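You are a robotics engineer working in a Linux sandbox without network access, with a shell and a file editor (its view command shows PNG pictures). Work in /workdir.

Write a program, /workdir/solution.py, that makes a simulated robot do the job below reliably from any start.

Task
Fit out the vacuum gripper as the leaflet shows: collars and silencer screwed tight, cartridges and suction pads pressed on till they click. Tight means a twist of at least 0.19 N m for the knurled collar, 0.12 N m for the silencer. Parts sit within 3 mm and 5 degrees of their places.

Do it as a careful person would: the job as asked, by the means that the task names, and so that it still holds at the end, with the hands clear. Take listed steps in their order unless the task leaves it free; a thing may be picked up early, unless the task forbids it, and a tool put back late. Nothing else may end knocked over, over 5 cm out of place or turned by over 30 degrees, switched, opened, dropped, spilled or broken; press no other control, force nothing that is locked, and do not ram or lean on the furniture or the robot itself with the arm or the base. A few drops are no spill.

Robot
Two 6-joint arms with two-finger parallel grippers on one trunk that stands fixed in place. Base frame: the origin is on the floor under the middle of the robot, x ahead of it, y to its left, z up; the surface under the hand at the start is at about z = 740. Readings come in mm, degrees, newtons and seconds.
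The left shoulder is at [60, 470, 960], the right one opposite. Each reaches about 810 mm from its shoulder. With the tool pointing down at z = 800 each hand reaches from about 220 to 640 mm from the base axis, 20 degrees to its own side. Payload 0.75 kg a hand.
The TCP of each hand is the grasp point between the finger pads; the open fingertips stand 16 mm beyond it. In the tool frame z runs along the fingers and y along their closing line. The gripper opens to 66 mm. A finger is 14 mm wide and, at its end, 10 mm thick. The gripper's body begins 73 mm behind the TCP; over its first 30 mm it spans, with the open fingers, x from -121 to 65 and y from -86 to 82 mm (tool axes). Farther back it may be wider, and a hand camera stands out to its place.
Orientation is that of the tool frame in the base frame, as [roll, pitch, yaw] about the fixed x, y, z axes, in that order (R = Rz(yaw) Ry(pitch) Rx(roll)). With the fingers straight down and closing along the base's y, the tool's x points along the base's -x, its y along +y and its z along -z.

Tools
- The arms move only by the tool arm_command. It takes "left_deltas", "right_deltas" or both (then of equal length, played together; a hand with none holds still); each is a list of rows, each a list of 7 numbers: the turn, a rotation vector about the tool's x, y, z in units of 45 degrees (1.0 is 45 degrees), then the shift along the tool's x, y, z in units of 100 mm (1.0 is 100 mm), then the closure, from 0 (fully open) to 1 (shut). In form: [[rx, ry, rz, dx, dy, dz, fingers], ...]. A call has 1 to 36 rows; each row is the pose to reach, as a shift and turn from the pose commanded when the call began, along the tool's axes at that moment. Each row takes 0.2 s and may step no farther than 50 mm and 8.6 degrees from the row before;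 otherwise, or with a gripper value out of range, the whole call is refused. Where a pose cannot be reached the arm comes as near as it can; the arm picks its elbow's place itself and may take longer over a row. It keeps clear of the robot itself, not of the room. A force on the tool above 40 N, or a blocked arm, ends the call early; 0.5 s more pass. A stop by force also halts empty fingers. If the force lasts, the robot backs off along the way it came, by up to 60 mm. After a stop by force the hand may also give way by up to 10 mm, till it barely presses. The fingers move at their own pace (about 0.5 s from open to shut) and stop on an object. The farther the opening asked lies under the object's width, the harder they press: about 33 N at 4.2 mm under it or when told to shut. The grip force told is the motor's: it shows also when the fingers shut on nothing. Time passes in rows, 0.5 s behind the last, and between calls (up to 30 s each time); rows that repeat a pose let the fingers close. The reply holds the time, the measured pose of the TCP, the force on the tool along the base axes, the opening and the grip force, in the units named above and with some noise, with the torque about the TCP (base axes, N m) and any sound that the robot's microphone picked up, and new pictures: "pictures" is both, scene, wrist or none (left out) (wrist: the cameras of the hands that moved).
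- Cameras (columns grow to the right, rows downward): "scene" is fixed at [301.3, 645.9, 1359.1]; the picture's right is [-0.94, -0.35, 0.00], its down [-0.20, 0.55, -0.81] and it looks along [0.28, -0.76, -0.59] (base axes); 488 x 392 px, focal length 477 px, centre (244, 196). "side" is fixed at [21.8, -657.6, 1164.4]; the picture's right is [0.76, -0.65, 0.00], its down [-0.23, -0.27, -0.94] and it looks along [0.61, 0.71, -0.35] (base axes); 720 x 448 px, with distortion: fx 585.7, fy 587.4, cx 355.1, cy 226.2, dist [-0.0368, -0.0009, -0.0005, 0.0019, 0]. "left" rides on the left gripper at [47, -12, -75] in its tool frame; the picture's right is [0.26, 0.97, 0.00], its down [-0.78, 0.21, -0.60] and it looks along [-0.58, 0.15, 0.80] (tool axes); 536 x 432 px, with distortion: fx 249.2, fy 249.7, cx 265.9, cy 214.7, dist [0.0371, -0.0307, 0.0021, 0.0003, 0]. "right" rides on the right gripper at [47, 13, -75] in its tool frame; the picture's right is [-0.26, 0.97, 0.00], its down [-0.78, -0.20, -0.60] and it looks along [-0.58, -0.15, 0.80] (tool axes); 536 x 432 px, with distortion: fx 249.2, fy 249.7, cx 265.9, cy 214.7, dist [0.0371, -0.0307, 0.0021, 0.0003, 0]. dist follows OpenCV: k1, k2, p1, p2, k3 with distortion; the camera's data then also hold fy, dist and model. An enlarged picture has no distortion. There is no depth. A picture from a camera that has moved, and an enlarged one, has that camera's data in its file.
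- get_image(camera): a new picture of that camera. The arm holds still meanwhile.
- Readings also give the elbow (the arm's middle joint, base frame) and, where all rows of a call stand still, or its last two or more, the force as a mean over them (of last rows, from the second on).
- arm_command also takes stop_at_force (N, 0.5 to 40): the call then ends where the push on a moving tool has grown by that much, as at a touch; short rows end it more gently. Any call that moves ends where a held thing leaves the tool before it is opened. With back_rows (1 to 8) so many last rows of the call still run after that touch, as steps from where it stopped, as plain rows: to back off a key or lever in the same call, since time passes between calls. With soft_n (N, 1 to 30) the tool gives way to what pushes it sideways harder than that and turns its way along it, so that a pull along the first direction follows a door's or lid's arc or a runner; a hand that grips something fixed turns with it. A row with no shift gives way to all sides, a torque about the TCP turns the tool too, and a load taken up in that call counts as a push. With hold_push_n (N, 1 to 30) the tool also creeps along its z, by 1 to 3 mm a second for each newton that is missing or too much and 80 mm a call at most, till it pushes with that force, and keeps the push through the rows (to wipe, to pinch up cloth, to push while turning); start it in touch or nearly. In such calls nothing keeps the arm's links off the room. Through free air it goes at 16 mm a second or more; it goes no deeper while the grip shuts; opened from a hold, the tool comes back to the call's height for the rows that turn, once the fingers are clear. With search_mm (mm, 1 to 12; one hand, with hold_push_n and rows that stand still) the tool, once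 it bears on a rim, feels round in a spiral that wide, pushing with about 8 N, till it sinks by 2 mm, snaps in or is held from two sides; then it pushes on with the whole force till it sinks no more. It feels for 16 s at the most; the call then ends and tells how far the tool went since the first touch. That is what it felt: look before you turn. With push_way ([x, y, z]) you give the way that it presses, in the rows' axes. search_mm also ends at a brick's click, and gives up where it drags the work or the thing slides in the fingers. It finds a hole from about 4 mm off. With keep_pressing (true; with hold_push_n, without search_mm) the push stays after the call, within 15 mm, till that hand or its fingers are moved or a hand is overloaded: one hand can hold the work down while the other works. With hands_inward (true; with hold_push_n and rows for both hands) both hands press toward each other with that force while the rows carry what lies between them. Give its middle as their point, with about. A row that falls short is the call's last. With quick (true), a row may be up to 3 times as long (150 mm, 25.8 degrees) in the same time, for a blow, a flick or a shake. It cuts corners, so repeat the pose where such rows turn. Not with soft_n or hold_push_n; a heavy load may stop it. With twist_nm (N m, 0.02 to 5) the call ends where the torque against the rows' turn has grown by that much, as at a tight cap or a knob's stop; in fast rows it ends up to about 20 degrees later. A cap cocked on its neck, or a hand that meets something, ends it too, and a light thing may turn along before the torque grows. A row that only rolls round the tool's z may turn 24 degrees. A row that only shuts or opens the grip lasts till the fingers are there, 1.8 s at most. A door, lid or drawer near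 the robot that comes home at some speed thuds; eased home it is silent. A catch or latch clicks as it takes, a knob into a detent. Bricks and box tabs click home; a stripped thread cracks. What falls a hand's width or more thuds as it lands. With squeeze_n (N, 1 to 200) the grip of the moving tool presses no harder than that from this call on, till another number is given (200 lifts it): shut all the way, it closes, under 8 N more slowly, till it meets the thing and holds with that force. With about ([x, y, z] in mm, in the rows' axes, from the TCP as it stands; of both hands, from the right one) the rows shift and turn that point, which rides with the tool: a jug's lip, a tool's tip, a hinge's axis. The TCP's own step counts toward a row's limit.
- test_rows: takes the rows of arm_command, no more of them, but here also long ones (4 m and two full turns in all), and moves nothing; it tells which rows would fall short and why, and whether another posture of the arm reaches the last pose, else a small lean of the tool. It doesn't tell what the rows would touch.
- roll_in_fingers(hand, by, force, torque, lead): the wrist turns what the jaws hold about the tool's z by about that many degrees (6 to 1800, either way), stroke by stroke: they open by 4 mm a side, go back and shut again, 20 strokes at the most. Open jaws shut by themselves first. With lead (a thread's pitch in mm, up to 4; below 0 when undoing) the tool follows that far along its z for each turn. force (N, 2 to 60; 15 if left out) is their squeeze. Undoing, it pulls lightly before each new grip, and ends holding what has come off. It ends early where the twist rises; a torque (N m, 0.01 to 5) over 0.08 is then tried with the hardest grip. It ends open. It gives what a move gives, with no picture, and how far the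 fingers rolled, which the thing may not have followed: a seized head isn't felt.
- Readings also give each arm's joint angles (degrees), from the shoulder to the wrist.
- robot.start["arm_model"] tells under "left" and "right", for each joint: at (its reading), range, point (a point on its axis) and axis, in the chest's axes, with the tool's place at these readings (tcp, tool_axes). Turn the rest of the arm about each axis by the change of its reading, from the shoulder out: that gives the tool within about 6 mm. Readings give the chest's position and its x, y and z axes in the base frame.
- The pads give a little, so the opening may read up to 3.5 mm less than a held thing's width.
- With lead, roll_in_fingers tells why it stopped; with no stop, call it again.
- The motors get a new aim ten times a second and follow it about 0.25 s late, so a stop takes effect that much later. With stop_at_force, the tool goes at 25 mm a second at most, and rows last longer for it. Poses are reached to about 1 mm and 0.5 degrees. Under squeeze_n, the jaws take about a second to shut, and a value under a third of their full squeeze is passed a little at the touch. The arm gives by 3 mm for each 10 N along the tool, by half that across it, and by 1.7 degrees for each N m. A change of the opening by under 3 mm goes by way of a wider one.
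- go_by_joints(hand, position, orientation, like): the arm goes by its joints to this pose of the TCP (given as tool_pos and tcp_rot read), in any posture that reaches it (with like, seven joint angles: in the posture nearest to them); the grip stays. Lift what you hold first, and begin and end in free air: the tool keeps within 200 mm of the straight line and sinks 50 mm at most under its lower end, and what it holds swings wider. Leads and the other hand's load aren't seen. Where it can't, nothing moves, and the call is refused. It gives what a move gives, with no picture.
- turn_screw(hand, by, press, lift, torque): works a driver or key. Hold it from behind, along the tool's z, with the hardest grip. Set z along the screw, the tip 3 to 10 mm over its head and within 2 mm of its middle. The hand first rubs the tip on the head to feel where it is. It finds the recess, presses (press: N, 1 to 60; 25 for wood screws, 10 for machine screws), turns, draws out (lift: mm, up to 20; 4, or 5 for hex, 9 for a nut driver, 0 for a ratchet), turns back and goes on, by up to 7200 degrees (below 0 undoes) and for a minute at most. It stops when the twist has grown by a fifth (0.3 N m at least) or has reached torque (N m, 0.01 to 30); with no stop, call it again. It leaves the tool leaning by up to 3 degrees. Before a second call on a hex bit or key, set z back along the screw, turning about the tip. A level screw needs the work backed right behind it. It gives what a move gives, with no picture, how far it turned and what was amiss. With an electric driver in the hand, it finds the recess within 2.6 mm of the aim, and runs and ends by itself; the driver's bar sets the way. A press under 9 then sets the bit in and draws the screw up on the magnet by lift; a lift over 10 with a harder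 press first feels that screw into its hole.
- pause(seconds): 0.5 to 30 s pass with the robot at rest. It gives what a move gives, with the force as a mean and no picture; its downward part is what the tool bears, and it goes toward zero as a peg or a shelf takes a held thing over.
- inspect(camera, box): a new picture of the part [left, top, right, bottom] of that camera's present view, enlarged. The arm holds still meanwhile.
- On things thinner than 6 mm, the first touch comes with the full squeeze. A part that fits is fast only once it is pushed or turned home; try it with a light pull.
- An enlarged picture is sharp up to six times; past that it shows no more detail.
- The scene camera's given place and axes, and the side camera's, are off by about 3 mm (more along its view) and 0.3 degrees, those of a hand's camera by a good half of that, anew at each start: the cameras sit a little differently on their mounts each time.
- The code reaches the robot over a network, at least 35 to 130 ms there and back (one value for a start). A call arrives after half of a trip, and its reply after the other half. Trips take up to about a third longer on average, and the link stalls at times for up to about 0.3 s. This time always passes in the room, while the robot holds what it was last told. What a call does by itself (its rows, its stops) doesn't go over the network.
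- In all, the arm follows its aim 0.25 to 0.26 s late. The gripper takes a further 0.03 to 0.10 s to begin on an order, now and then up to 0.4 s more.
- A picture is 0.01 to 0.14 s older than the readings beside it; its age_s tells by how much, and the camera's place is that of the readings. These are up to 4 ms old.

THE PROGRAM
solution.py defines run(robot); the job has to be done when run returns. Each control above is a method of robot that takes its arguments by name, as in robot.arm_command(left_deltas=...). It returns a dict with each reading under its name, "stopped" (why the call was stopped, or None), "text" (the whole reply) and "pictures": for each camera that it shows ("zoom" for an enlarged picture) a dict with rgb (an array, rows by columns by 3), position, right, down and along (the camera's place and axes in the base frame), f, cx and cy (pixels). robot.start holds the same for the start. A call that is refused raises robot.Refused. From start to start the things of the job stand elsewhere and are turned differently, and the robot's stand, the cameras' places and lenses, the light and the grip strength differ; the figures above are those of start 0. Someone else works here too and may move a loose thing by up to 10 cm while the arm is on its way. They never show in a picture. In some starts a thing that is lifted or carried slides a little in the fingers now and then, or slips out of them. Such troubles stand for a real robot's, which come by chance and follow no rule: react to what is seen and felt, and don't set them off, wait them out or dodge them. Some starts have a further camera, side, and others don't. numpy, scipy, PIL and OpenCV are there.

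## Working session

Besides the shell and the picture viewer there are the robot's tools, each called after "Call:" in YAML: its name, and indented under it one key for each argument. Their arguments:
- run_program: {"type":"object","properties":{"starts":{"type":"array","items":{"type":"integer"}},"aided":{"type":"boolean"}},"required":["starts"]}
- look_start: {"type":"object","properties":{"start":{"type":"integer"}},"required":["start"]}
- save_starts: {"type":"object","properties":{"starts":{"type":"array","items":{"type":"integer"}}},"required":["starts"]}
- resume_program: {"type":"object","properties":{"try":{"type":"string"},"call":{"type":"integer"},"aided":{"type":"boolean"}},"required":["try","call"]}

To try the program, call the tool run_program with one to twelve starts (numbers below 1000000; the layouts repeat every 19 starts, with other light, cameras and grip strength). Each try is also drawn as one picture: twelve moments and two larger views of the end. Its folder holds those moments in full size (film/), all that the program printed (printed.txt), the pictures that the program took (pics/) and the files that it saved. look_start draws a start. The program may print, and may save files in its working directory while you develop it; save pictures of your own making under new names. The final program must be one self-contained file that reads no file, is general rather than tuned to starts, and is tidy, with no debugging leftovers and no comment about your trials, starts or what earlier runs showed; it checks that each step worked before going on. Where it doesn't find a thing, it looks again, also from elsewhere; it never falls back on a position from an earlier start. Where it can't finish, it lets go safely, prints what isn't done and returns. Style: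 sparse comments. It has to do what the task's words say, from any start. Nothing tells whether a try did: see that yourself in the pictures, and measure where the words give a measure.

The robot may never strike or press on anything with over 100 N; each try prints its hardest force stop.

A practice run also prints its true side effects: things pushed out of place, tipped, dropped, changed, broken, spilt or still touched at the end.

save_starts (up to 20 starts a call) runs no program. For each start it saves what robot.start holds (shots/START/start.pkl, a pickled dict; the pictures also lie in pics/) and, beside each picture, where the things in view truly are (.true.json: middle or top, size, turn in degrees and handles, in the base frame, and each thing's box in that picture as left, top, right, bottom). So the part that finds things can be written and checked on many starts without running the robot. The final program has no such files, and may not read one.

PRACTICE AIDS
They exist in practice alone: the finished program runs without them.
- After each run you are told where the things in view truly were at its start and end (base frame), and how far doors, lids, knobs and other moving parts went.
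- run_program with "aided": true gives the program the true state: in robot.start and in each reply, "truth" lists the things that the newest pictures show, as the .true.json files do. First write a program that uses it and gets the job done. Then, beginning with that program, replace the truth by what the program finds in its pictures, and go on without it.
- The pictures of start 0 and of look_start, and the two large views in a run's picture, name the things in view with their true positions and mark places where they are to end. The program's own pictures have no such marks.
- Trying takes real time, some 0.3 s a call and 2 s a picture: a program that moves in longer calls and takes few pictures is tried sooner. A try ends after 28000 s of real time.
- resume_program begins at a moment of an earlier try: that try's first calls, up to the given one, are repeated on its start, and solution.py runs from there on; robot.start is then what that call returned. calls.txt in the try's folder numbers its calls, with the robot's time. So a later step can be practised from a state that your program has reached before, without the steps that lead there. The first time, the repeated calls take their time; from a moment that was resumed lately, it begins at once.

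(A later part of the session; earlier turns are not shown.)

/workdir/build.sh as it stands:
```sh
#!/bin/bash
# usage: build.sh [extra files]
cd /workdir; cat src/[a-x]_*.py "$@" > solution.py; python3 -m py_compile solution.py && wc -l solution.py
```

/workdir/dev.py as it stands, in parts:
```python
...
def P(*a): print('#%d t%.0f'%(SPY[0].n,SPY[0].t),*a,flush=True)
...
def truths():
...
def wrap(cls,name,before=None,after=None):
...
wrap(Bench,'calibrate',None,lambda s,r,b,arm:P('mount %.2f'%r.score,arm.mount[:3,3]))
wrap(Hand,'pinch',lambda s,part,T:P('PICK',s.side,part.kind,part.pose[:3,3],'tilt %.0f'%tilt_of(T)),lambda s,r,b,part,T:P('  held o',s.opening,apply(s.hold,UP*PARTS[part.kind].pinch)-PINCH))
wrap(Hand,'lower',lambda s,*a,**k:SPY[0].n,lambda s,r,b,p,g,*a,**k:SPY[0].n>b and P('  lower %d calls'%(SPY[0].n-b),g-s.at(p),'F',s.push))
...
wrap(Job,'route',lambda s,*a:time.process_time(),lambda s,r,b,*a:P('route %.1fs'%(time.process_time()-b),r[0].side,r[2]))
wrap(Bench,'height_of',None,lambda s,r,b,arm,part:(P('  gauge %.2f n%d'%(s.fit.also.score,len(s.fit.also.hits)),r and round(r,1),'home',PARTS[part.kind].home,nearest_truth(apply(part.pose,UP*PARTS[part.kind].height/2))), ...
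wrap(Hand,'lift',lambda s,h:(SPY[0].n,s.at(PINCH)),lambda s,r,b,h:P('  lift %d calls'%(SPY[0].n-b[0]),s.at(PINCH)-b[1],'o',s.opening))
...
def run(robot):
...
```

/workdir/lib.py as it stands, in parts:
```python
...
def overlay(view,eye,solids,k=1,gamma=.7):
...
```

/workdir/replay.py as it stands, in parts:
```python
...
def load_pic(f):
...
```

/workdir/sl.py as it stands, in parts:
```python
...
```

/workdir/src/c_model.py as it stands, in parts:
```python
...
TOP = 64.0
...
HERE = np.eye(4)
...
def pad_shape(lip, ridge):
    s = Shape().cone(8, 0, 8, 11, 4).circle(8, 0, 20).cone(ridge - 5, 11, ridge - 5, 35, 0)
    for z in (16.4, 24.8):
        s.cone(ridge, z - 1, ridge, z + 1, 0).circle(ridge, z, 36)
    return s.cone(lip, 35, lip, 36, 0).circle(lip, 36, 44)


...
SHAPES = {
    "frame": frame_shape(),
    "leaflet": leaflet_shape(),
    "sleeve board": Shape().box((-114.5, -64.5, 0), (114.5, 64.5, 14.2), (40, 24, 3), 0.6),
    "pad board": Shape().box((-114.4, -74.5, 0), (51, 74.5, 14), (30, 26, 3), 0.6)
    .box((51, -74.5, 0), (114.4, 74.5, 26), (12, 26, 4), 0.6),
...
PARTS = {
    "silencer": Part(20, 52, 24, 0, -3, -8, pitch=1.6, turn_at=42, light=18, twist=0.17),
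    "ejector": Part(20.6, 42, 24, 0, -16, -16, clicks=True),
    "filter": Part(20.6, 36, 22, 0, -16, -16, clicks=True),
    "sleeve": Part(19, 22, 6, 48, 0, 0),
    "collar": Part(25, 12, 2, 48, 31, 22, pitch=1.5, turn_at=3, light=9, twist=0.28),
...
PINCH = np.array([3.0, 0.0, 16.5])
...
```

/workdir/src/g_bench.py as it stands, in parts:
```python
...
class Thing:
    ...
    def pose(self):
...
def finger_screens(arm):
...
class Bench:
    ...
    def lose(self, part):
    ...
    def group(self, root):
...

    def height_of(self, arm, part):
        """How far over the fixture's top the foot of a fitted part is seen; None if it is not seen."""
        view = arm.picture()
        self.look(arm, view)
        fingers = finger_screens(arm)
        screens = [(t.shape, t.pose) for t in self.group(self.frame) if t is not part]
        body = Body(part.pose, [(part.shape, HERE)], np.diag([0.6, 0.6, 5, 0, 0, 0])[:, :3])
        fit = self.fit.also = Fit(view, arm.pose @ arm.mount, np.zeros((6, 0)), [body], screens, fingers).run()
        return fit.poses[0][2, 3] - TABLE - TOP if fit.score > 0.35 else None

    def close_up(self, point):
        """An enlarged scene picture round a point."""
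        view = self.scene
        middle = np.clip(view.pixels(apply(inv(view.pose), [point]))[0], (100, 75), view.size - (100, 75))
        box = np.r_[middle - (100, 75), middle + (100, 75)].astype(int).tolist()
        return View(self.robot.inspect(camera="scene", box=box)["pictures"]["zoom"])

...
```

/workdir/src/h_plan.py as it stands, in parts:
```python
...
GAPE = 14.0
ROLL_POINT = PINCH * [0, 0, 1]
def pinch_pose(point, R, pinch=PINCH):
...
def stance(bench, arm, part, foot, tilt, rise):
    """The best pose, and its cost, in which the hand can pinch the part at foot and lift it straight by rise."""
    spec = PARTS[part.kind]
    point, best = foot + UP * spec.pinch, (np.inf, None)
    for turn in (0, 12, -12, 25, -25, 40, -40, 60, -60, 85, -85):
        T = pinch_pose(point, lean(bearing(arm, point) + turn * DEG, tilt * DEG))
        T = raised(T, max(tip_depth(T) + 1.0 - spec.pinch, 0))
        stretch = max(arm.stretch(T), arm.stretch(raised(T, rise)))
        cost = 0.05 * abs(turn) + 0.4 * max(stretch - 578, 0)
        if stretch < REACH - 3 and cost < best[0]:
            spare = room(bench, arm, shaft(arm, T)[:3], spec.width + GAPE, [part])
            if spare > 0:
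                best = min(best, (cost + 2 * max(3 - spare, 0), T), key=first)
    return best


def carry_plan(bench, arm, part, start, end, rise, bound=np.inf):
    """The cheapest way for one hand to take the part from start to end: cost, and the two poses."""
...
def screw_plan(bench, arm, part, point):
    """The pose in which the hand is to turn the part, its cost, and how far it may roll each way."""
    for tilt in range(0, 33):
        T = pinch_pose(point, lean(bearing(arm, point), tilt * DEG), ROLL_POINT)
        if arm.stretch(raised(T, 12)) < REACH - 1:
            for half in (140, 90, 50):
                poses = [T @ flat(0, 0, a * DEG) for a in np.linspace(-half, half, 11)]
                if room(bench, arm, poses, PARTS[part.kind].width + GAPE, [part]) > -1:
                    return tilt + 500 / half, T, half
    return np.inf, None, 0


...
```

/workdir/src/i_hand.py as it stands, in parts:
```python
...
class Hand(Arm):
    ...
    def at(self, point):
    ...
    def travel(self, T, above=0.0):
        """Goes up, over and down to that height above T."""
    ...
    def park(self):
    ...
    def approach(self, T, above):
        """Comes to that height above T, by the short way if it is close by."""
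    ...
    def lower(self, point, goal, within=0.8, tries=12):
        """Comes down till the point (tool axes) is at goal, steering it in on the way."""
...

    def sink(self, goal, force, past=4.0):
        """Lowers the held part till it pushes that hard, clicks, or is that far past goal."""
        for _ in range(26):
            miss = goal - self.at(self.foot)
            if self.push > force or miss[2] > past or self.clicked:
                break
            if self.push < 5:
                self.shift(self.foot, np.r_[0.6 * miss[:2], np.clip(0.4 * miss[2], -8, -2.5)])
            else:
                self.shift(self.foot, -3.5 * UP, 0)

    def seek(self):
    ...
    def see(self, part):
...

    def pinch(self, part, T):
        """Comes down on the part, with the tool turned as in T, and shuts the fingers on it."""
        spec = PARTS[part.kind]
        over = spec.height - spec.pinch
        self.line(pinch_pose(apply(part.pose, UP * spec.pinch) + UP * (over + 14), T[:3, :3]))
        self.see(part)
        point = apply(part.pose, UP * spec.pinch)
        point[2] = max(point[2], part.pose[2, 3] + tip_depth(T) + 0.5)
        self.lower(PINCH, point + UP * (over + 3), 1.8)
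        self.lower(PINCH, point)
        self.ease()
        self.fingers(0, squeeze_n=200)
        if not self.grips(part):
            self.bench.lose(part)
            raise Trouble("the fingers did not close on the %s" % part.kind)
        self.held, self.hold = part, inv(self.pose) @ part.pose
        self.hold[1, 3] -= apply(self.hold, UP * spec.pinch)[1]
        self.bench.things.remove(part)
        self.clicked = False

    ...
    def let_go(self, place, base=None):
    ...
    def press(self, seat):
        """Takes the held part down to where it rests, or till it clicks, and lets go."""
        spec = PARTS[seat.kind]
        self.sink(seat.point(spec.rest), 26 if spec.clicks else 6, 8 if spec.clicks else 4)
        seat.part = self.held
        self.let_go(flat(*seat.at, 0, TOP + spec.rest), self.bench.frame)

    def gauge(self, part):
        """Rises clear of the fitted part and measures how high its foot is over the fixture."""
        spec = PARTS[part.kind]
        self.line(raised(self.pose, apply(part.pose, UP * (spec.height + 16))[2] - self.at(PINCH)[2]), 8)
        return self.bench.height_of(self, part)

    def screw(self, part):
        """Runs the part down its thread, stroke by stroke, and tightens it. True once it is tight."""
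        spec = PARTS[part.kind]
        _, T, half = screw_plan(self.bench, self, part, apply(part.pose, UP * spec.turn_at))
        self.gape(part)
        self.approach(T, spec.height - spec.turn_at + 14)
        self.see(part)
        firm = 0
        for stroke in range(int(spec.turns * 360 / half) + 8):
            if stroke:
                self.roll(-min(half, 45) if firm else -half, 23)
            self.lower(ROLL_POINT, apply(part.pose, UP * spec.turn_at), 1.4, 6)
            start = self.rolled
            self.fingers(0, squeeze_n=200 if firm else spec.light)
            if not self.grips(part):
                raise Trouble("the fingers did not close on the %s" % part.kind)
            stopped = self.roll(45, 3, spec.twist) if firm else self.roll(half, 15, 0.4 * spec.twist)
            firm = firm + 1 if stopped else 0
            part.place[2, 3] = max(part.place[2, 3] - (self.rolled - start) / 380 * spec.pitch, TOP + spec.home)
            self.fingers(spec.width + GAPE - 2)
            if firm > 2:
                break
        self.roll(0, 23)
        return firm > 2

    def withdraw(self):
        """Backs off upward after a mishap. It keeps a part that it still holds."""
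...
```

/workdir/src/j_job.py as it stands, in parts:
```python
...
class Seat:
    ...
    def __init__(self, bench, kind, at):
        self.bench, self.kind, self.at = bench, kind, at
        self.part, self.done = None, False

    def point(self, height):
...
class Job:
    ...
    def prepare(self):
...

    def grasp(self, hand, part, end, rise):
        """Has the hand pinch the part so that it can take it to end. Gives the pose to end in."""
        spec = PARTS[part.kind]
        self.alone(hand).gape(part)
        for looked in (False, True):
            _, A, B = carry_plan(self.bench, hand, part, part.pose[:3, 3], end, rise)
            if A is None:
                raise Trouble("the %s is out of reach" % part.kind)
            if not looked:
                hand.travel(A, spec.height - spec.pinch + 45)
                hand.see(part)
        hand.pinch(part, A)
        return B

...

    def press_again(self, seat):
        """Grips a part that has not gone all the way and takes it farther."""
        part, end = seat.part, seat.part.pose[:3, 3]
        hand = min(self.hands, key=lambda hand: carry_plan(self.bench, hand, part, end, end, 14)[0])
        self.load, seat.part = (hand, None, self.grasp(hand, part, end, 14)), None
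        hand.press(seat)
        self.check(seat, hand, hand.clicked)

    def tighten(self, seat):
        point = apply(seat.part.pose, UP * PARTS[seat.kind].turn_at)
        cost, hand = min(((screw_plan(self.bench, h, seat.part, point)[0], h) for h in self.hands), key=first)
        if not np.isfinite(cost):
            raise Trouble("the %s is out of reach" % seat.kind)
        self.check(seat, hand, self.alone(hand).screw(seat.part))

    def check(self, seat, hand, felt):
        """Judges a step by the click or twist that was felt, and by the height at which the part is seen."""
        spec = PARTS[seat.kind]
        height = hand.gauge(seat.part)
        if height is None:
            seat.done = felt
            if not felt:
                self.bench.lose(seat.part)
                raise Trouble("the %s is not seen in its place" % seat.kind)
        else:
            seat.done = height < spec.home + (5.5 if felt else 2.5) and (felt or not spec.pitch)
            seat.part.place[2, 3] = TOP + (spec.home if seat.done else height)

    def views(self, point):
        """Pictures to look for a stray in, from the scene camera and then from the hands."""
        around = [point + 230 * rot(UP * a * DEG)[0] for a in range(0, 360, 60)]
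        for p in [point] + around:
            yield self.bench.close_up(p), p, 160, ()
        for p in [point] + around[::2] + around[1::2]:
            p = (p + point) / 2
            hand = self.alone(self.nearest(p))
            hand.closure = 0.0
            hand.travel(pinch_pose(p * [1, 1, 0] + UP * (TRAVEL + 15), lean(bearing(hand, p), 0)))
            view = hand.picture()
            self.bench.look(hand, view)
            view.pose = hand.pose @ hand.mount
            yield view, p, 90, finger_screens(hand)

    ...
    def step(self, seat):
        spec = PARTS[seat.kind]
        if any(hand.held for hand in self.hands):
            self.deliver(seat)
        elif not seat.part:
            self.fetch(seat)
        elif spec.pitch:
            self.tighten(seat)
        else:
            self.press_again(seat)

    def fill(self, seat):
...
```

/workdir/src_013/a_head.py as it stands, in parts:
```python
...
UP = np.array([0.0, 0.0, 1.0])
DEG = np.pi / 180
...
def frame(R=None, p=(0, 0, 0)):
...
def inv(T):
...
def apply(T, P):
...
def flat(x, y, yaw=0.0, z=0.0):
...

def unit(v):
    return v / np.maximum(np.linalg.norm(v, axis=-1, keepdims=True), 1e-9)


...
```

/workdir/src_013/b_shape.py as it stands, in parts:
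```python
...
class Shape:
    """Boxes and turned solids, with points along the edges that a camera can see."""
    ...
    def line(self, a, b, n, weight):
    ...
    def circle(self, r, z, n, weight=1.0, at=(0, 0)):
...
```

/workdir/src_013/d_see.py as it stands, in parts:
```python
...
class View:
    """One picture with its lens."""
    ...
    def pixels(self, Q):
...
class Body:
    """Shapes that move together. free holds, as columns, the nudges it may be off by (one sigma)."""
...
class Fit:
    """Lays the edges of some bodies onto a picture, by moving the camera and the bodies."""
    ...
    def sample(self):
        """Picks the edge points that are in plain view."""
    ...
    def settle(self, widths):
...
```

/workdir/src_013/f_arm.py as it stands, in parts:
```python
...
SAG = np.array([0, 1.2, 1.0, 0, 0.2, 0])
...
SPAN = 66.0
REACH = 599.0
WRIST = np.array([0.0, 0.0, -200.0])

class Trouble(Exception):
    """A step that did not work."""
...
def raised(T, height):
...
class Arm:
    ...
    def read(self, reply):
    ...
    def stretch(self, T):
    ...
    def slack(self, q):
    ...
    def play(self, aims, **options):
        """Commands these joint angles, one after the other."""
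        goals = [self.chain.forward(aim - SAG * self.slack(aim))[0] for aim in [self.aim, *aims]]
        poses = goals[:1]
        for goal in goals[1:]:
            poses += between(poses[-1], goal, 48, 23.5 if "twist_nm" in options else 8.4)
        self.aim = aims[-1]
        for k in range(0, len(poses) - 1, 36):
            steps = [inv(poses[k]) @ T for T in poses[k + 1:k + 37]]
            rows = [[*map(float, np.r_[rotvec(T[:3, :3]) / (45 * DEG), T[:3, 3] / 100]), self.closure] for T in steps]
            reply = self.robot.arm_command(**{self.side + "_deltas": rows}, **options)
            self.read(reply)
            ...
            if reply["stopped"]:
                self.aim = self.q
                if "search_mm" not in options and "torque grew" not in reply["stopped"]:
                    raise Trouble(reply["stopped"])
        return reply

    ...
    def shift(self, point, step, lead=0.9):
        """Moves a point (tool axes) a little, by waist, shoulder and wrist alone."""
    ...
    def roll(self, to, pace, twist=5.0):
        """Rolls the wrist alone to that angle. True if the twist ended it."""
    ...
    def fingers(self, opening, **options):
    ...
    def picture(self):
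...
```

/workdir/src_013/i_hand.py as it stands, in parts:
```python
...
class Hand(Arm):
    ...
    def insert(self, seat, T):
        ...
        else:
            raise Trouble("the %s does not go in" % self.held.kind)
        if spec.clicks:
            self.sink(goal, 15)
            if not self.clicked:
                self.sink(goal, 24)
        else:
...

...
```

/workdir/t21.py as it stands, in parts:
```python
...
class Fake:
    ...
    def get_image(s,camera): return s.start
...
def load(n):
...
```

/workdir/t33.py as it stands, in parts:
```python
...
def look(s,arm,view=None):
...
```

```bash
cd /workdir; cat > t34.py <<'E'
from replay import *
np.set_printoptions(precision=1,suppress=True)
ims=[]
for f in sorted(glob.glob('v/g_017*.pkl')):
  for g in pickle.load(open(f,'rb')):
    if 'pad' not in g['kind']: continue
    view=View(load_pic(g['file'])); sh=SHAPES[g['kind']]; piv=frame(None,UP*6)
    res=''
    for sxy in (0.3,1.0):
        body=Body(g['pose']@piv,[(sh,inv(piv))],np.diag([sxy,sxy,3,4*DEG,4*DEG,0])[:,:5])
        fit=Fit(view,g['eye'],np.zeros((6,0)),[body],[(SHAPES[k],T) for k,T in g['screens']],g['fingers']).run(6)
        T=fit.poses[0]@inv(piv); res+=' | %.2f tilt %4.1f %s z%.1f'%(fit.score,np.arccos(T[2,2])/DEG,T[:2,2]/DEG,T[2,3]-804)
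    seat=np.round(apply(inv(g['frame']),g['pose'][:3,3])[:2])+(510,20)
    print(f[-10:-4],g['n'],g['kind'][:5],'tool %2.0f'%(np.arccos(-g['tool'][2,2])/DEG),'true',g['truth']['tilt'],g['truth']['centre']-np.r_[seat,858],g['truth']['foot_top_z'],res)
    im=overlay(view,g['eye'],[(sh,T)],3); c=(view.pixels(apply(inv(g['eye']),[apply(T,UP*18)]))[0]*3).astype(int)
    ims.append(np.pad(im,((200,200),(200,200),(0,0)))[c[1]+30:c[1]+370,c[0]+30:c[0]+370])
cv2.imwrite('v/m.png',np.vstack([np.hstack(ims[k:k+4]) for k in range(0,12,4)])[...,::-1])
E
python3 t34.py
```

```text
start2 911 large tool 13 true 5 [ 1. -1.  0.] [837.0, 879.0]  | 0.81 tilt  4.2 [ 3.7 -2.1] z35.3 | 0.81 tilt  4.4 [ 3.7 -2.4] z35.4
start2 952 large tool 35 true 7 [1. 1. 1.] [838.0, 880.0]  | 0.85 tilt  7.2 [3.7 6.2] z36.4 | 0.85 tilt  7.0 [3.5 6.1] z36.2
start2 981 small tool 20 true 8 [1. 1. 1.] [838.0, 879.0]  | 0.82 tilt  7.7 [5.8 5. ] z37.6 | 0.82 tilt  7.7 [5.6 5.2] z37.5
start2 1021 small tool  0 true 7 [1. 1. 2.] [840.0, 880.0]  | 0.81 tilt  5.9 [3.7 4.5] z37.9 | 0.84 tilt  6.3 [4.  4.8] z38.2
start5 1055 large tool 14 true 8 [ 1. -1.  1.] [837.0, 880.0]  | 0.75 tilt  5.7 [ 3.8 -4.3] z35.5 | 0.76 tilt  6.2 [ 3.5 -5. ] z35.7
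start5 1094 large tool 35 true 1 [0. 0. 1.] [840.0, 878.0]  | 0.74 tilt  0.5 [-0.   0.5] z35.9 | 0.74 tilt  0.6 [-0.3  0.6] z35.8
start5 1128 small tool 21 true 7 [1. 1. 1.] [838.0, 879.0]  | 0.78 tilt  6.7 [5.  4.5] z37.0 | 0.79 tilt  6.8 [4.8 4.7] z37.0
start5 1167 small tool  3 true 4 [1. 0. 0.] [839.0, 877.0]  | 0.73 tilt  1.7 [1.4 1. ] z34.8 | 0.74 tilt  2.6 [1.9 1.7] z35.3
start6 849 large tool 15 true 3 [1. 0. 2.] [841.0, 879.0]  | 0.79 tilt  0.6 [ 0.6 -0.2] z36.5 | 0.85 tilt  1.3 [ 1.2 -0.6] z37.0
start6 907 large tool  2 true 1 [0. 0. 1.] [841.0, 878.0]  | 0.80 tilt  0.5 [-0.1 -0.5] z36.0 | 0.80 tilt  0.8 [ 0.1 -0.7] z36.1
start6 938 small tool 22 true 8 [2. 1. 2.] [839.0, 880.0]  | 0.72 tilt  8.1 [6.5 4.8] z37.7 | 0.73 tilt  8.1 [6.4 4.9] z37.8
start6 968 small tool  2 true 2 [0. 1. 0.] [839.0, 877.0]  | 0.69 tilt  1.5 [0.4 1.4] z35.3 | 0.70 tilt  2.3 [0.2 2.3] z35.5
start9 1187 large tool 14 true 5 [1. 0. 0.] [838.0, 878.0]  | 0.85 tilt  3.7 [ 3.4 -1.4] z35.2 | 0.85 tilt  3.8 [ 3.5 -1.5] z35.4
start9 1258 large tool  1 true 8 [ 1. -1.  0.] [837.0, 879.0]  | 0.78 tilt  6.3 [ 4.3 -4.5] z34.0 | 0.78 tilt  6.3 [ 4.4 -4.4] z34.0
start9 1293 small tool 18 true 3 [1. 0. 1.] [839.0, 878.0]  | 0.67 tilt  2.7 [1.4 2.3] z35.3 | 0.68 tilt  2.9 [1.2 2.7] z35.4
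start9 1331 small tool  3 true 8 [1. 1. 1.] [838.0, 879.0]  | 0.66 tilt  6.5 [3.7 5.3] z34.9 | 0.70 tilt  7.6 [3.9 6.4] z35.5
```

View /workdir/v/m.png

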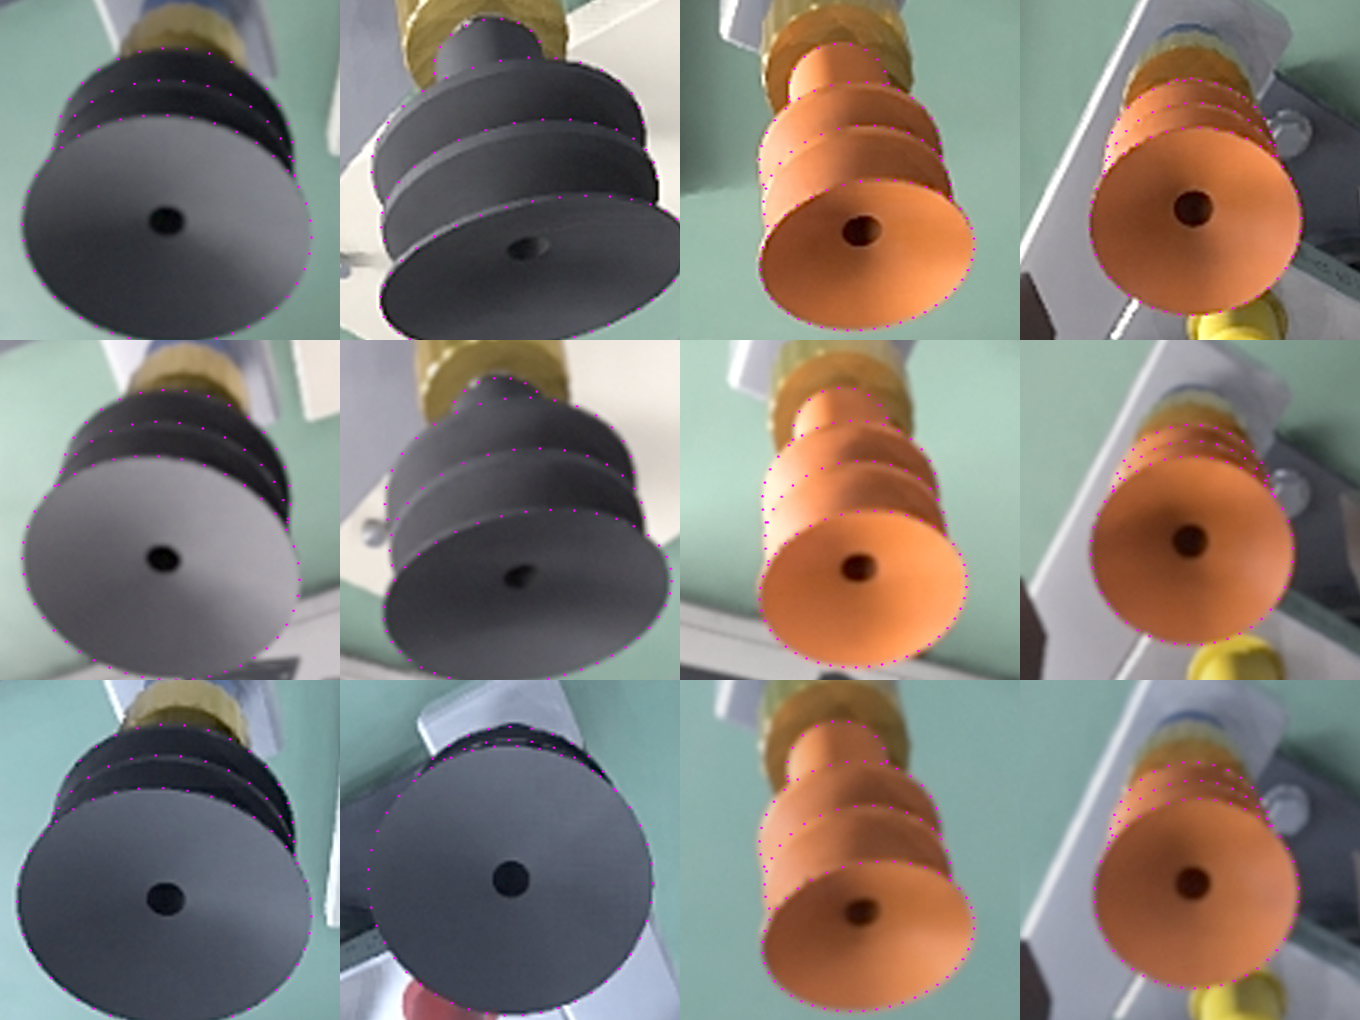

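```bash
cd /workdir; python3 sl.py 017_start2 705 712 collar | cut -c1-190; grep -h "gauge.*home -8" runs/017*/out.txt | cut -c1-100; grep -h "lift" runs/017*/out.txt | awk '{print $4}' | sort | uniq -c;  grep -h "lower" runs/017*/out.txt | awk '{print $4}' | sort -n | uniq -c | tr '\n' ' '; grep -h "  grip" runs/017*/out.txt | sed -E 's/\[/ /g; s/\]/ /g' | awk '{if ($8>2.5||$8<-2.5||$6>2.5||$6<-2.5||$4<0.5) print}' | cut -c1-130
```

```text
705 r 3 [-0.  0. -1.  7.  5. 22.] c0.41 [558. -71. 850.] F [12. 10. -1.] o 39.0 g0 ([560, -68, 832], -15, 0)  
706 r 1 [0. 0. 0. 0. 0. 0.] c0.41 pictu=wrist [558. -71. 850.] F [14. 10. -1.] o 39.0 g0 ([560, -68, 832], -15, 0)  
707 r 2 [-0.  1. -0.  6.  3. 22.] c0.41 [557. -68. 845.] F [-10.  -8.   0.] o 39.0 g0 ([560, -68, 832], -15, 0)  
708 r 1 [0. 0. 0. 0. 0. 0.] c1.00 squee=9 [559. -67. 844.] F [8. 5. 6.] o 24.1 g8 ([560, -68, 832], -15, 0)  
709 r 10 [  0.  -0. 137.   0.  -0.  -0.] c1.00 twist=0.11200000000000002 [556. -55. 846.] F [ 3.  2. -0.] o 20.3 g1 ([560, -68, 832], -17, 0)  e is now the measured one
710 r 1 [0. 0. 0. 0. 0. 0.] c0.44 [554. -55. 850.] F [-10.  -8.  -0.] o 37.1 g0 ([560, -68, 832], -17, 0)  
711 r 8 [  -0.    0. -170.    0.    0.    0.] c0.44 twist=5.0 [525. -43. 842.] F [2. 4. 6.] o 36.9 g0 ([560, -68, 832], -41, 0)  e is now the measured one
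712 l 1 [0. 0. 0. 0. 0. 0.] c0.41 [ 187.  676. 1033.] F [-0. -1. -0.] o 38.9 g0 ([507, 214, 760], 69, 0)  
#51 t101   gauge 0.72 n64 -3.6 home -8 true silencer [510.0, 20.0, 827.0] d[-3.6 -3.5  0. ] yaw 127.
#106 t214   gauge 0.67 n63 -7.5 home -8 true silencer [510.0, 20.0, 822.0] d[-3.6 -3.5  0. ] yaw 125
#56 t102   gauge 0.66 n64 -3.2 home -8 true silencer [510.0, 20.0, 827.0] d[ 1.8 -0.2  0. ] yaw 122.
#182 t318   gauge 0.57 n63 -7.0 home -8 true silencer [510.0, 20.0, 822.0] d[ 1.8 -0.2 -1.5] yaw 123
#40 t86   gauge 0.67 n64 -3.0 home -8 true silencer [510.0, 20.0, 827.0] d[-9.6  1.1  0. ] yaw 101.0
#85 t178   gauge 0.70 n63 -7.0 home -8 true silencer [510.0, 20.0, 822.0] d[-9.6  1.1 -0.5] yaw 87.0
#53 t98   gauge 0.67 n64 -2.9 home -8 true silencer [510.0, 20.0, 827.0] d[-8.   2.3  0. ] yaw 102.0
#209 t372   gauge 0.67 n64 -6.6 home -8 true silencer [510.0, 20.0, 822.0] d[-8.   2.3 -2.3] yaw 87.
      1 2
     57 3
     46 4
     73 1     127 2      67 3      28 4      24 5      50 6       9 7       3 8       2 9       1 10       3 11       9 12 #367 t590   grip 0.60 n46  -1.3  0.3  4.2   0.6 3.6  o 16.6 true spacer s  458.0, -69.0, 897.0  d -5.2 -0.8  3.6  yaw 56.0 tilt 0
#1074 t1831   grip 0.80 n81  -2.7 -0.1  0.1   -2.2  0.8  o 38.7 true large su  456.0, 115.0, 918.0  d  1.1 -0.4  0.7  yaw 129.0 ti
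#1111 t1875   grip 0.77 n73  -1.7  0.  -3.    -0.6 -0.7  o 28.1 true small su  558.0, -63.0, 920.0  d  1.8  0.2 -0.1  yaw 97.0 til
#282 t469   grip 0.65 n49  -1.8  0.2  5.3   0.5 3.8  o 17.9 true spacer s  396.0, -27.0, 786.0  d -12.4   5.4   5.3  yaw 40.0 tilt
#341 t560   grip 0.65 n50  -1.1  0.3  3.5   0.5 3.6  o 17.7 true spacer s  460.0, -69.0, 901.0  d -12.    4.3   2.8  yaw 72.0 tilt
#524 t806   grip 0.65 n45  -1.5  0.1  4.5   0.6 4.3  o 16.7 true spacer s  457.0, -69.0, 904.0  d -10.    5.8   3.2  yaw 55.0 tilt
```

```bash
cd /workdir; cat > t35.py <<'E'
from replay import *
np.set_printoptions(precision=1,suppress=True)
G=[g for f in sorted(glob.glob('v/g_017*.pkl')) for g in pickle.load(open(f,'rb'))]
piv=frame(None,UP*6)
for kind in ('large pad','small pad'):
    F=[]
    for g in G:
        if g['kind']!=kind: continue
        view=View(load_pic(g['file'])); body=Body(g['pose']@piv,[(SHAPES[kind],inv(piv))],np.diag([1,1,3,4*DEG,4*DEG,0])[:,:5])
        fit=Fit(view,g['eye'],np.zeros((6,0)),[body],[(SHAPES[k],T) for k,T in g['screens']],g['fingers']).run(6); F.append((view,g,fit.poses[0]@inv(piv)))
    best=[]
    for r in np.arange(1.5,3.3,.2):
        for z in np.arange(26,35,.5):
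            sc=0
            for view,g,T in F:
                f=Fit(view,g['eye'],np.zeros((6,0)),[Body(T,[(Shape().circle(r,z,14),HERE)])]); f.sample(); f.settle((1.,)); sc+=f.score/len(F)
            best.append((round(sc,2),round(r,1),z))
    print(kind,sorted(best)[::-1][:4])
ims=[]
for g in G:
    if g['kind']=='silencer':
        view=View(load_pic(g['file'])); T=g['pose'].copy(); T[2,3]=g['truth']['centre'][2]-26
        im=overlay(view,g['eye'],[(SHAPES['silencer'],T),(SHAPES['frame'],g['frame'])],3,1.3); c=(view.pixels(apply(inv(g['eye']),[apply(T,UP*30)]))[0]*3).astype(int)
        ims.append(np.pad(im,((200,200),(200,200),(0,0)))[c[1]+20:c[1]+380,c[0]+60:c[0]+340])
cv2.imwrite('v/m.png',np.vstack([np.hstack(ims[k:k+4]) for k in range(0,8,4)])[...,::-1])
E
python3 t35.py
```

```text
large pad [(0.84, np.float64(2.7), np.float64(30.0)), (0.81, np.float64(2.9), np.float64(30.0)), (0.75, np.float64(2.5), np.float64(30.0)), (0.74, np.float64(2.7), np.float64(29.5))]
small pad [(0.85, np.float64(2.7), np.float64(30.0)), (0.82, np.float64(2.5), np.float64(30.0)), (0.78, np.float64(2.7), np.float64(29.5)), (0.78, np.float64(2.5), np.float64(29.5))]
```

View /workdir/v/m.png

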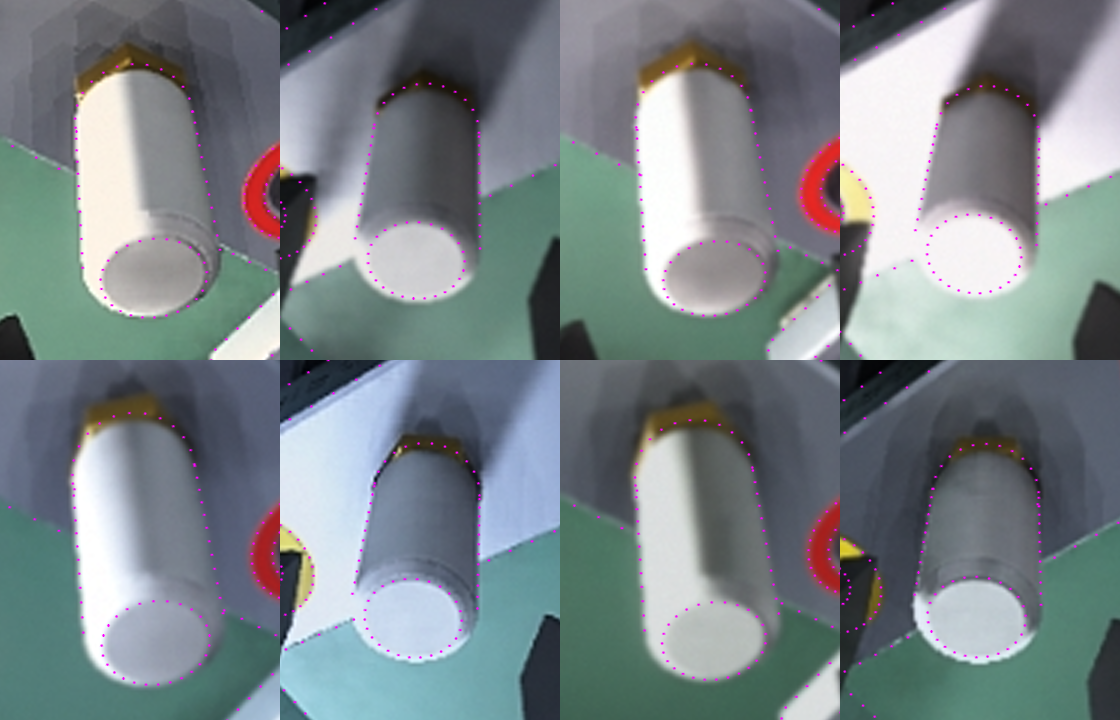

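```bash
cd /workdir; cat > ed.py <<'E'
def ed(f,*pairs):
    f='/workdir/'+(f if '.' in f else 'src/'+f+'.py'); s=open(f).read()
    for a,b in zip(pairs[::2],pairs[1::2]):
        assert s.count(a)==1,(f,s.count(a),a); s=s.replace(a,b)
    open(f,'w').write(s)
def cut(f,a,b,new):
    f='/workdir/'+(f if '.' in f else 'src/'+f+'.py'); s=open(f).read(); i=s.index(a); j=s.index(b,i+1) if b else len(s)
    open(f,'w').write(s[:i]+new+s[j:])
E
python3 - <<'E'
from ed import *
ed('c_model',".circle(lip, 36, 44)",".circle(lip, 36, 44).circle(2.7, 30, 14)","turn_at=42","turn_at=40")
ed('f_arm',"                self.aim = self.q\n","                self.aim = self.q + SAG * self.slack(self.q)\n",
"REACH = 599.0\n","REACH, STEADY_REACH = 599.0, 583.0\n")
ed('h_plan',"0.4 * max(stretch - 578, 0)","0.4 * max(stretch - 572, 0)","stretch < REACH - 3 and","stretch < REACH - 8 and",
"arm.stretch(raised(T, 12)) < REACH - 1","arm.stretch(T) < STEADY_REACH")
ed('a_head','def unit(v):','''def slant(T):
    return np.arccos(min(abs(T[2, 2]), 1)) / DEG


def unit(v):''')
cut('g_bench','    def height_of','    def close_up','''    def gauge(self, arm, part):
        """Corrects how high a fitted part sits and how it leans. True if it is seen there."""
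        view = arm.picture()
        self.look(arm, view)
        screens = [(t.shape, t.pose) for t in self.group(self.frame) if t is not part]
        pivot, loose = frame(None, UP * 6), 4 * DEG if PARTS[part.kind].clicks else 0.5 * DEG
        body = Body(self.frame.pose @ frame(None, part.place[:3, 3]) @ pivot, [(part.shape, inv(pivot))],
                    np.diag([0.8, 0.8, 4, loose, loose, 0])[:, :5])
        fit = Fit(view, arm.pose @ arm.mount, np.zeros((6, 0)), [body], screens, finger_screens(arm)).run(6)
        self.fit.also = fit
        if fit.score > 0.4:
            seen = inv(self.frame.pose) @ fit.poses[0] @ inv(pivot)
            part.place = frame(seen[:3, :3], (*part.place[:2, 3], seen[2, 3]))
        return fit.score > 0.4

''')
ed('i_hand','''            if self.push < 5:
                self.shift(self.foot, np.r_[0.6 * miss[:2], np.clip(0.4 * miss[2], -8, -2.5)])
            else:
                self.shift(self.foot, -3.5 * UP, 0)
''','''            if self.push < 5:
                self.shift(self.foot, np.r_[0.8 * miss[:2], np.clip(0.4 * miss[2], -8, -2.5)])
            else:
                self.shift(self.foot, np.r_[np.clip(miss[:2], -2, 2), -3.5], 0)
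''',
"def sink(self, goal, force, past=4.0):","def sink(self, goal, force, past=4.0, click=False):",
"miss[2] > past or self.clicked:","miss[2] > past or click and self.clicked:",
'''    def pinch(self, part, T):
        """Comes down on the part, with the tool turned as in T, and shuts the fingers on it."""
        spec = PARTS[part.kind]
        over = spec.height - spec.pinch
        self.line(pinch_pose(apply(part.pose, UP * spec.pinch) + UP * (over + 14), T[:3, :3]))
        self.see(part)
        point = apply(part.pose, UP * spec.pinch)
''','''    def pinch(self, part, T, height):
        """Comes down on the part, with the tool turned as in T, and shuts the fingers at that height on it."""
        over = PARTS[part.kind].height - height
        self.line(pinch_pose(apply(part.pose, UP * height) + UP * (over + 14), T[:3, :3]))
        self.see(part)
        point = apply(part.pose, UP * height)
''',
"apply(self.hold, UP * spec.pinch)[1]","apply(self.hold, UP * height)[1]",
'''        self.sink(seat.point(spec.rest), 26 if spec.clicks else 6, 8 if spec.clicks else 4)
''','''        if spec.clicks:
            self.sink(seat.point(spec.rest), 26, 8, click=True)
        self.sink(seat.point(spec.rest), 12 if spec.clicks else 6)
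''',
'''    def gauge(self, part):
        """Rises clear of the fitted part and measures how high its foot is over the fixture."""
''','''    def straighten(self, seat):
        """Moves the top of the held part over its seat, and lets go."""
        spec = PARTS[seat.kind]
        top = apply(self.hold, UP * spec.height)
        self.lower(top, np.r_[seat.point(0)[:2], self.at(top)[2]], 0.5, 6)
        seat.part = self.held
        self.let_go(flat(*seat.at, 0, TOP + spec.home), self.bench.frame)

    def gauge(self, part):
        """Rises clear of the fitted part and looks how it sits."""
''',"return self.bench.height_of(self, part)","return self.bench.gauge(self, part)",
'''            if stroke:
                self.roll(-min(half, 45) if firm else -half, 23)
            self.lower(ROLL_POINT, apply(part.pose, UP * spec.turn_at), 1.4, 6)
''','''            if stroke:
                self.roll(-min(half, 45) if firm else -half, 23)
            self.lower(ROLL_POINT, apply(part.pose, UP * spec.turn_at), 1.4, 6)
''',
'''            self.fingers(spec.width + GAPE - 2)
''','''            self.fingers(spec.width + GAPE - 2)
            off = (apply(part.pose, UP * spec.turn_at) - self.at(ROLL_POINT)) * [1, 1, 0]
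            if np.linalg.norm(off) > 3.5:
                self.lower(ROLL_POINT, self.at(ROLL_POINT) + off, 2, 4)
''',
'''        self.approach(T, spec.height - spec.turn_at + 14)
        self.see(part)
''','''        self.approach(T, spec.height - spec.turn_at + 14)
        if not self.bench.gauge(self, part):
            self.see(part)
''')
ed('j_job','''    def grasp(self, hand, part, end, rise):''','''    def grasp(self, hand, part, end, rise, height=None):''',
'''                hand.travel(A, spec.height - spec.pinch + 45)
                hand.see(part)
        hand.pinch(part, A)''','''                hand.travel(A, spec.height - spec.pinch + 45)
                hand.see(part)
        hand.pinch(part, A, height or spec.pinch)''',
"            self.press_again(seat)","            self.set_right(seat)")
cut('j_job','    def press_again','    def tighten','''    def set_right(self, seat):
        """Grips a fitted part anew, to press it farther or to take its lean out."""
        spec, part, end = PARTS[seat.kind], seat.part, seat.part.pose[:3, 3]
        hand = min(self.hands, key=lambda hand: carry_plan(self.bench, hand, part, end, end, 14)[0])
        T = self.grasp(hand, part, end, 14, spec.height - 7 if seat.home else None)
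        self.load, seat.part = (hand, None, T), None
        if seat.home:
            hand.straighten(seat)
        else:
            hand.press(seat)
        self.check(seat, hand, seat.home or hand.clicked)

''')
cut('j_job','    def check','    def views','''    def check(self, seat, hand, felt):
        """Judges a step by the click or twist that was felt, and by how the part is seen to sit."""
        spec, part = PARTS[seat.kind], seat.part
        seat.home = felt
        if not hand.gauge(part):
            self.bench.lose(part)
            raise Trouble("the %s is not seen in its place" % seat.kind)
        high = part.place[2, 3] - TOP - spec.home
        seat.home = high < (3.5 if felt else 2) and (felt or not spec.pitch)
        seat.done = seat.home and slant(part.place) < 2.5 + 0.3 * seat.looks
        seat.looks += 1

''')
ed('j_job',"        self.part, self.done = None, False\n","        self.part, self.home, self.done, self.looks = None, False, False, 0\n")
ed('dev.py',"lambda s,part,T:P('PICK'","lambda s,part,T,h:P('PICK'","lambda s,r,b,part,T:P('  held o',s.opening,apply(s.hold,UP*PARTS[part.kind].pinch)-PINCH)","lambda s,r,b,part,T,h:P('  held o',s.opening,apply(s.hold,UP*h)-PINCH)",
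"wrap(Bench,'height_of',None,","wrap(Bench,'gauge',None,","r and round(r,1),'home'","'z%.1f'%(part.place[2,3]-TOP),'lean',part.pose[:2,2]/DEG,'home'")
E
cat > e10.py <<'E'
def main(robot):
    job=Job(robot); job.prepare(); bench=job.bench
    for k,seat in enumerate(job.seats):
        if k not in (0,11,13,14): continue
        P('=====',seat.kind,seat.at)
        job.fill(seat)
        P('done',seat.done)
    for h in job.hands: h.withdraw(); h.park()
    robot.get_image(camera='scene')
    P('END',[(t['name'][:5],t['tilt']) for t in truths() if t['tilt']])
E
./build.sh dev.py e10.py; python3 t21.py 0 | cut -c1-400
```

```text
1608 solution.py
0 68s sil r27 Sl17/140 | eje r12(-110,0)l12 | fil r18 | sle l15 | sle l12 | sle l18(-110,-45)r21 | sle l30 | col l15 Sl12/140 | col l0 Sl0/140 | col l0(-110,0)r21 Sr18/140 | col l30 Sr0/140 | lar r0(-110,-30)l18 | lar r0(-110,-30)l6 | sma r21 | sma r3
```

Call:
run_program:
  starts: [5,9]
  aided: true

```text
start 5: the program ran to its end; ended at 431 s after 248 calls; force stops 0; side effects: none; picture: runs/018_start5/film.png
truly, at the start (base frame, mm): spacer sleeve middle [576.0, 223.0, 765.0], turned 88.0 degrees; spacer sleeve middle [574.0, 163.0, 765.0], turned 88.0 degrees; spacer sleeve middle [520.0, 225.0, 765.0], turned 88.0 degrees; spacer sleeve middle [518.0, 165.0, 765.0], turned 88.0 degrees; knurled collar middle [464.0, 226.0, 760.0], turned 88.0 degrees; large suction pad middle [585.0, -208.0, 772.0], turned 88.0 degrees; knurled collar middle [462.0, 167.0, 760.0], turned 88.0 degrees; large suction pad middle [508.0, -277.0, 772.0], turned 88.0 degrees; knurled collar middle [408.0, 228.0, 760.0], turned 88.0 degrees; small suction pad middle [582.0, -280.0, 772.0], turned 88.0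 degrees; knurled collar middle [406.0, 168.0, 760.0], turned 88.0 degrees; small suction pad middle [511.0, -205.0, 772.0], turned 88.0 degrees; silencer middle [668.0, -247.0, 784.0], turned 88.0 degrees; ejector cartridge middle [669.0, -199.0, 771.0], turned 88.0 degrees; filter cartridge middle [666.0, -295.0, 768.0], turned 88.0 degrees; brown mailer front wall middle [405.0, -670.0, 741.0], turned to 0.0 degrees (shut 90.0, open 0.0)
truly, at the end (base frame, mm): spacer sleeve middle [576.0, 223.0, 765.0], turned 88.0 degrees; spacer sleeve middle [574.0, 163.0, 765.0], turned 88.0 degrees; spacer sleeve middle [520.0, 225.0, 765.0], turned 88.0 degrees; spacer sleeve middle [518.0, 165.0, 765.0], turned 88.0 degrees; knurled collar middle [464.0, 226.0, 760.0], turned 88.0 degrees; large suction pad middle [585.0, -208.0, 772.0], turned 88.0 degrees; knurled collar middle [462.0, 167.0, 760.0], turned 88.0 degrees; large suction pad middle [560.0, 108.0, 858.0], turned 164.0 degrees; knurled collar middle [408.0, 228.0, 760.0], turned 88.0 degrees; small suction pad middle [460.0, -68.0, 858.0], turned 124.0 degrees; knurled collar middle [406.0, 168.0, 760.0], turned 88.0 degrees; small suction pad middle [560.0, -68.0, 858.0], turned 98.0 degrees; silencer middle [603.0, 36.0, 750.0], turned 71.0 degrees; ejector cartridge middle [669.0, -199.0, 771.0], turned 88.0 degrees; filter cartridge middle [666.0, -295.0, 768.0], turned 88.0 degrees; brown mailer front wall middle [405.0, -670.0, 741.0], turned to 0.0 degrees (shut 90.0, open 0.0)
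truly, parts that move: brown mailer front wall turns from 90 (shut) to 0 (open) degrees: 0 at the start, 0 to 0 on the way, 0 at the end

start 9: the program ran to its end; ended at 450 s after 274 calls; force stops 0; side effects: none; picture: runs/018_start9/film.png
truly, at the start (base frame, mm): spacer sleeve middle [586.0, 256.0, 765.0], turned 80.0 degrees; spacer sleeve middle [576.0, 197.0, 765.0], turned 80.0 degrees; spacer sleeve middle [531.0, 266.0, 765.0], turned 80.0 degrees; spacer sleeve middle [521.0, 207.0, 765.0], turned 80.0 degrees; knurled collar middle [476.0, 276.0, 760.0], turned 80.0 degrees; large suction pad middle [533.0, -161.0, 772.0], turned 77.0 degrees; knurled collar middle [466.0, 217.0, 760.0], turned 80.0 degrees; large suction pad middle [445.0, -215.0, 772.0], turned 77.0 degrees; knurled collar middle [421.0, 286.0, 760.0], turned 80.0 degrees; small suction pad middle [517.0, -231.0, 772.0], turned 77.0 degrees; knurled collar middle [411.0, 226.0, 760.0], turned 80.0 degrees; small suction pad middle [461.0, -145.0, 772.0], turned 77.0 degrees; silencer middle [607.0, -215.0, 784.0], turned 77.0 degrees; ejector cartridge middle [618.0, -168.0, 771.0], turned 77.0 degrees; filter cartridge middle [596.0, -262.0, 768.0], turned 77.0 degrees; pad board middle [529.0, -197.0, 753.0], turned -103.0 degrees
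truly, at the end (base frame, mm): spacer sleeve middle [586.0, 256.0, 765.0], turned 80.0 degrees; spacer sleeve middle [576.0, 197.0, 765.0], turned 80.0 degrees; spacer sleeve middle [531.0, 266.0, 765.0], turned 80.0 degrees; spacer sleeve middle [521.0, 207.0, 765.0], turned 80.0 degrees; knurled collar middle [476.0, 276.0, 760.0], turned 80.0 degrees; large suction pad middle [533.0, -161.0, 772.0], turned 77.0 degrees; knurled collar middle [466.0, 217.0, 760.0], turned 80.0 degrees; large suction pad middle [561.0, 108.0, 858.0], turned 157.0 degrees; knurled collar middle [421.0, 286.0, 760.0], turned 80.0 degrees; small suction pad middle [460.0, -68.0, 858.0], turned 96.0 degrees; knurled collar middle [411.0, 226.0, 760.0], turned 80.0 degrees; small suction pad middle [560.0, -68.0, 858.0], turned 76.0 degrees; silencer middle [510.0, 20.0, 822.0], turned 88.0 degrees; ejector cartridge middle [618.0, -168.0, 771.0], turned 77.0 degrees; filter cartridge middle [596.0, -262.0, 768.0], turned 77.0 degrees; brown mailer front wall middle [405.0, -670.0, 741.0], turned to 0.0 degrees (shut 90.0, open 0.0)
truly, parts that move: brown mailer front wall turns from 90 (shut) to 0 (open) degrees: 0 at the start, 0 to 0 on the way, 0 at the end; brown mailer left outer wall turns from 90 (shut) to 0 (open) degrees: -0 at the start, -0 to -0 on the way, -0 at the end
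```

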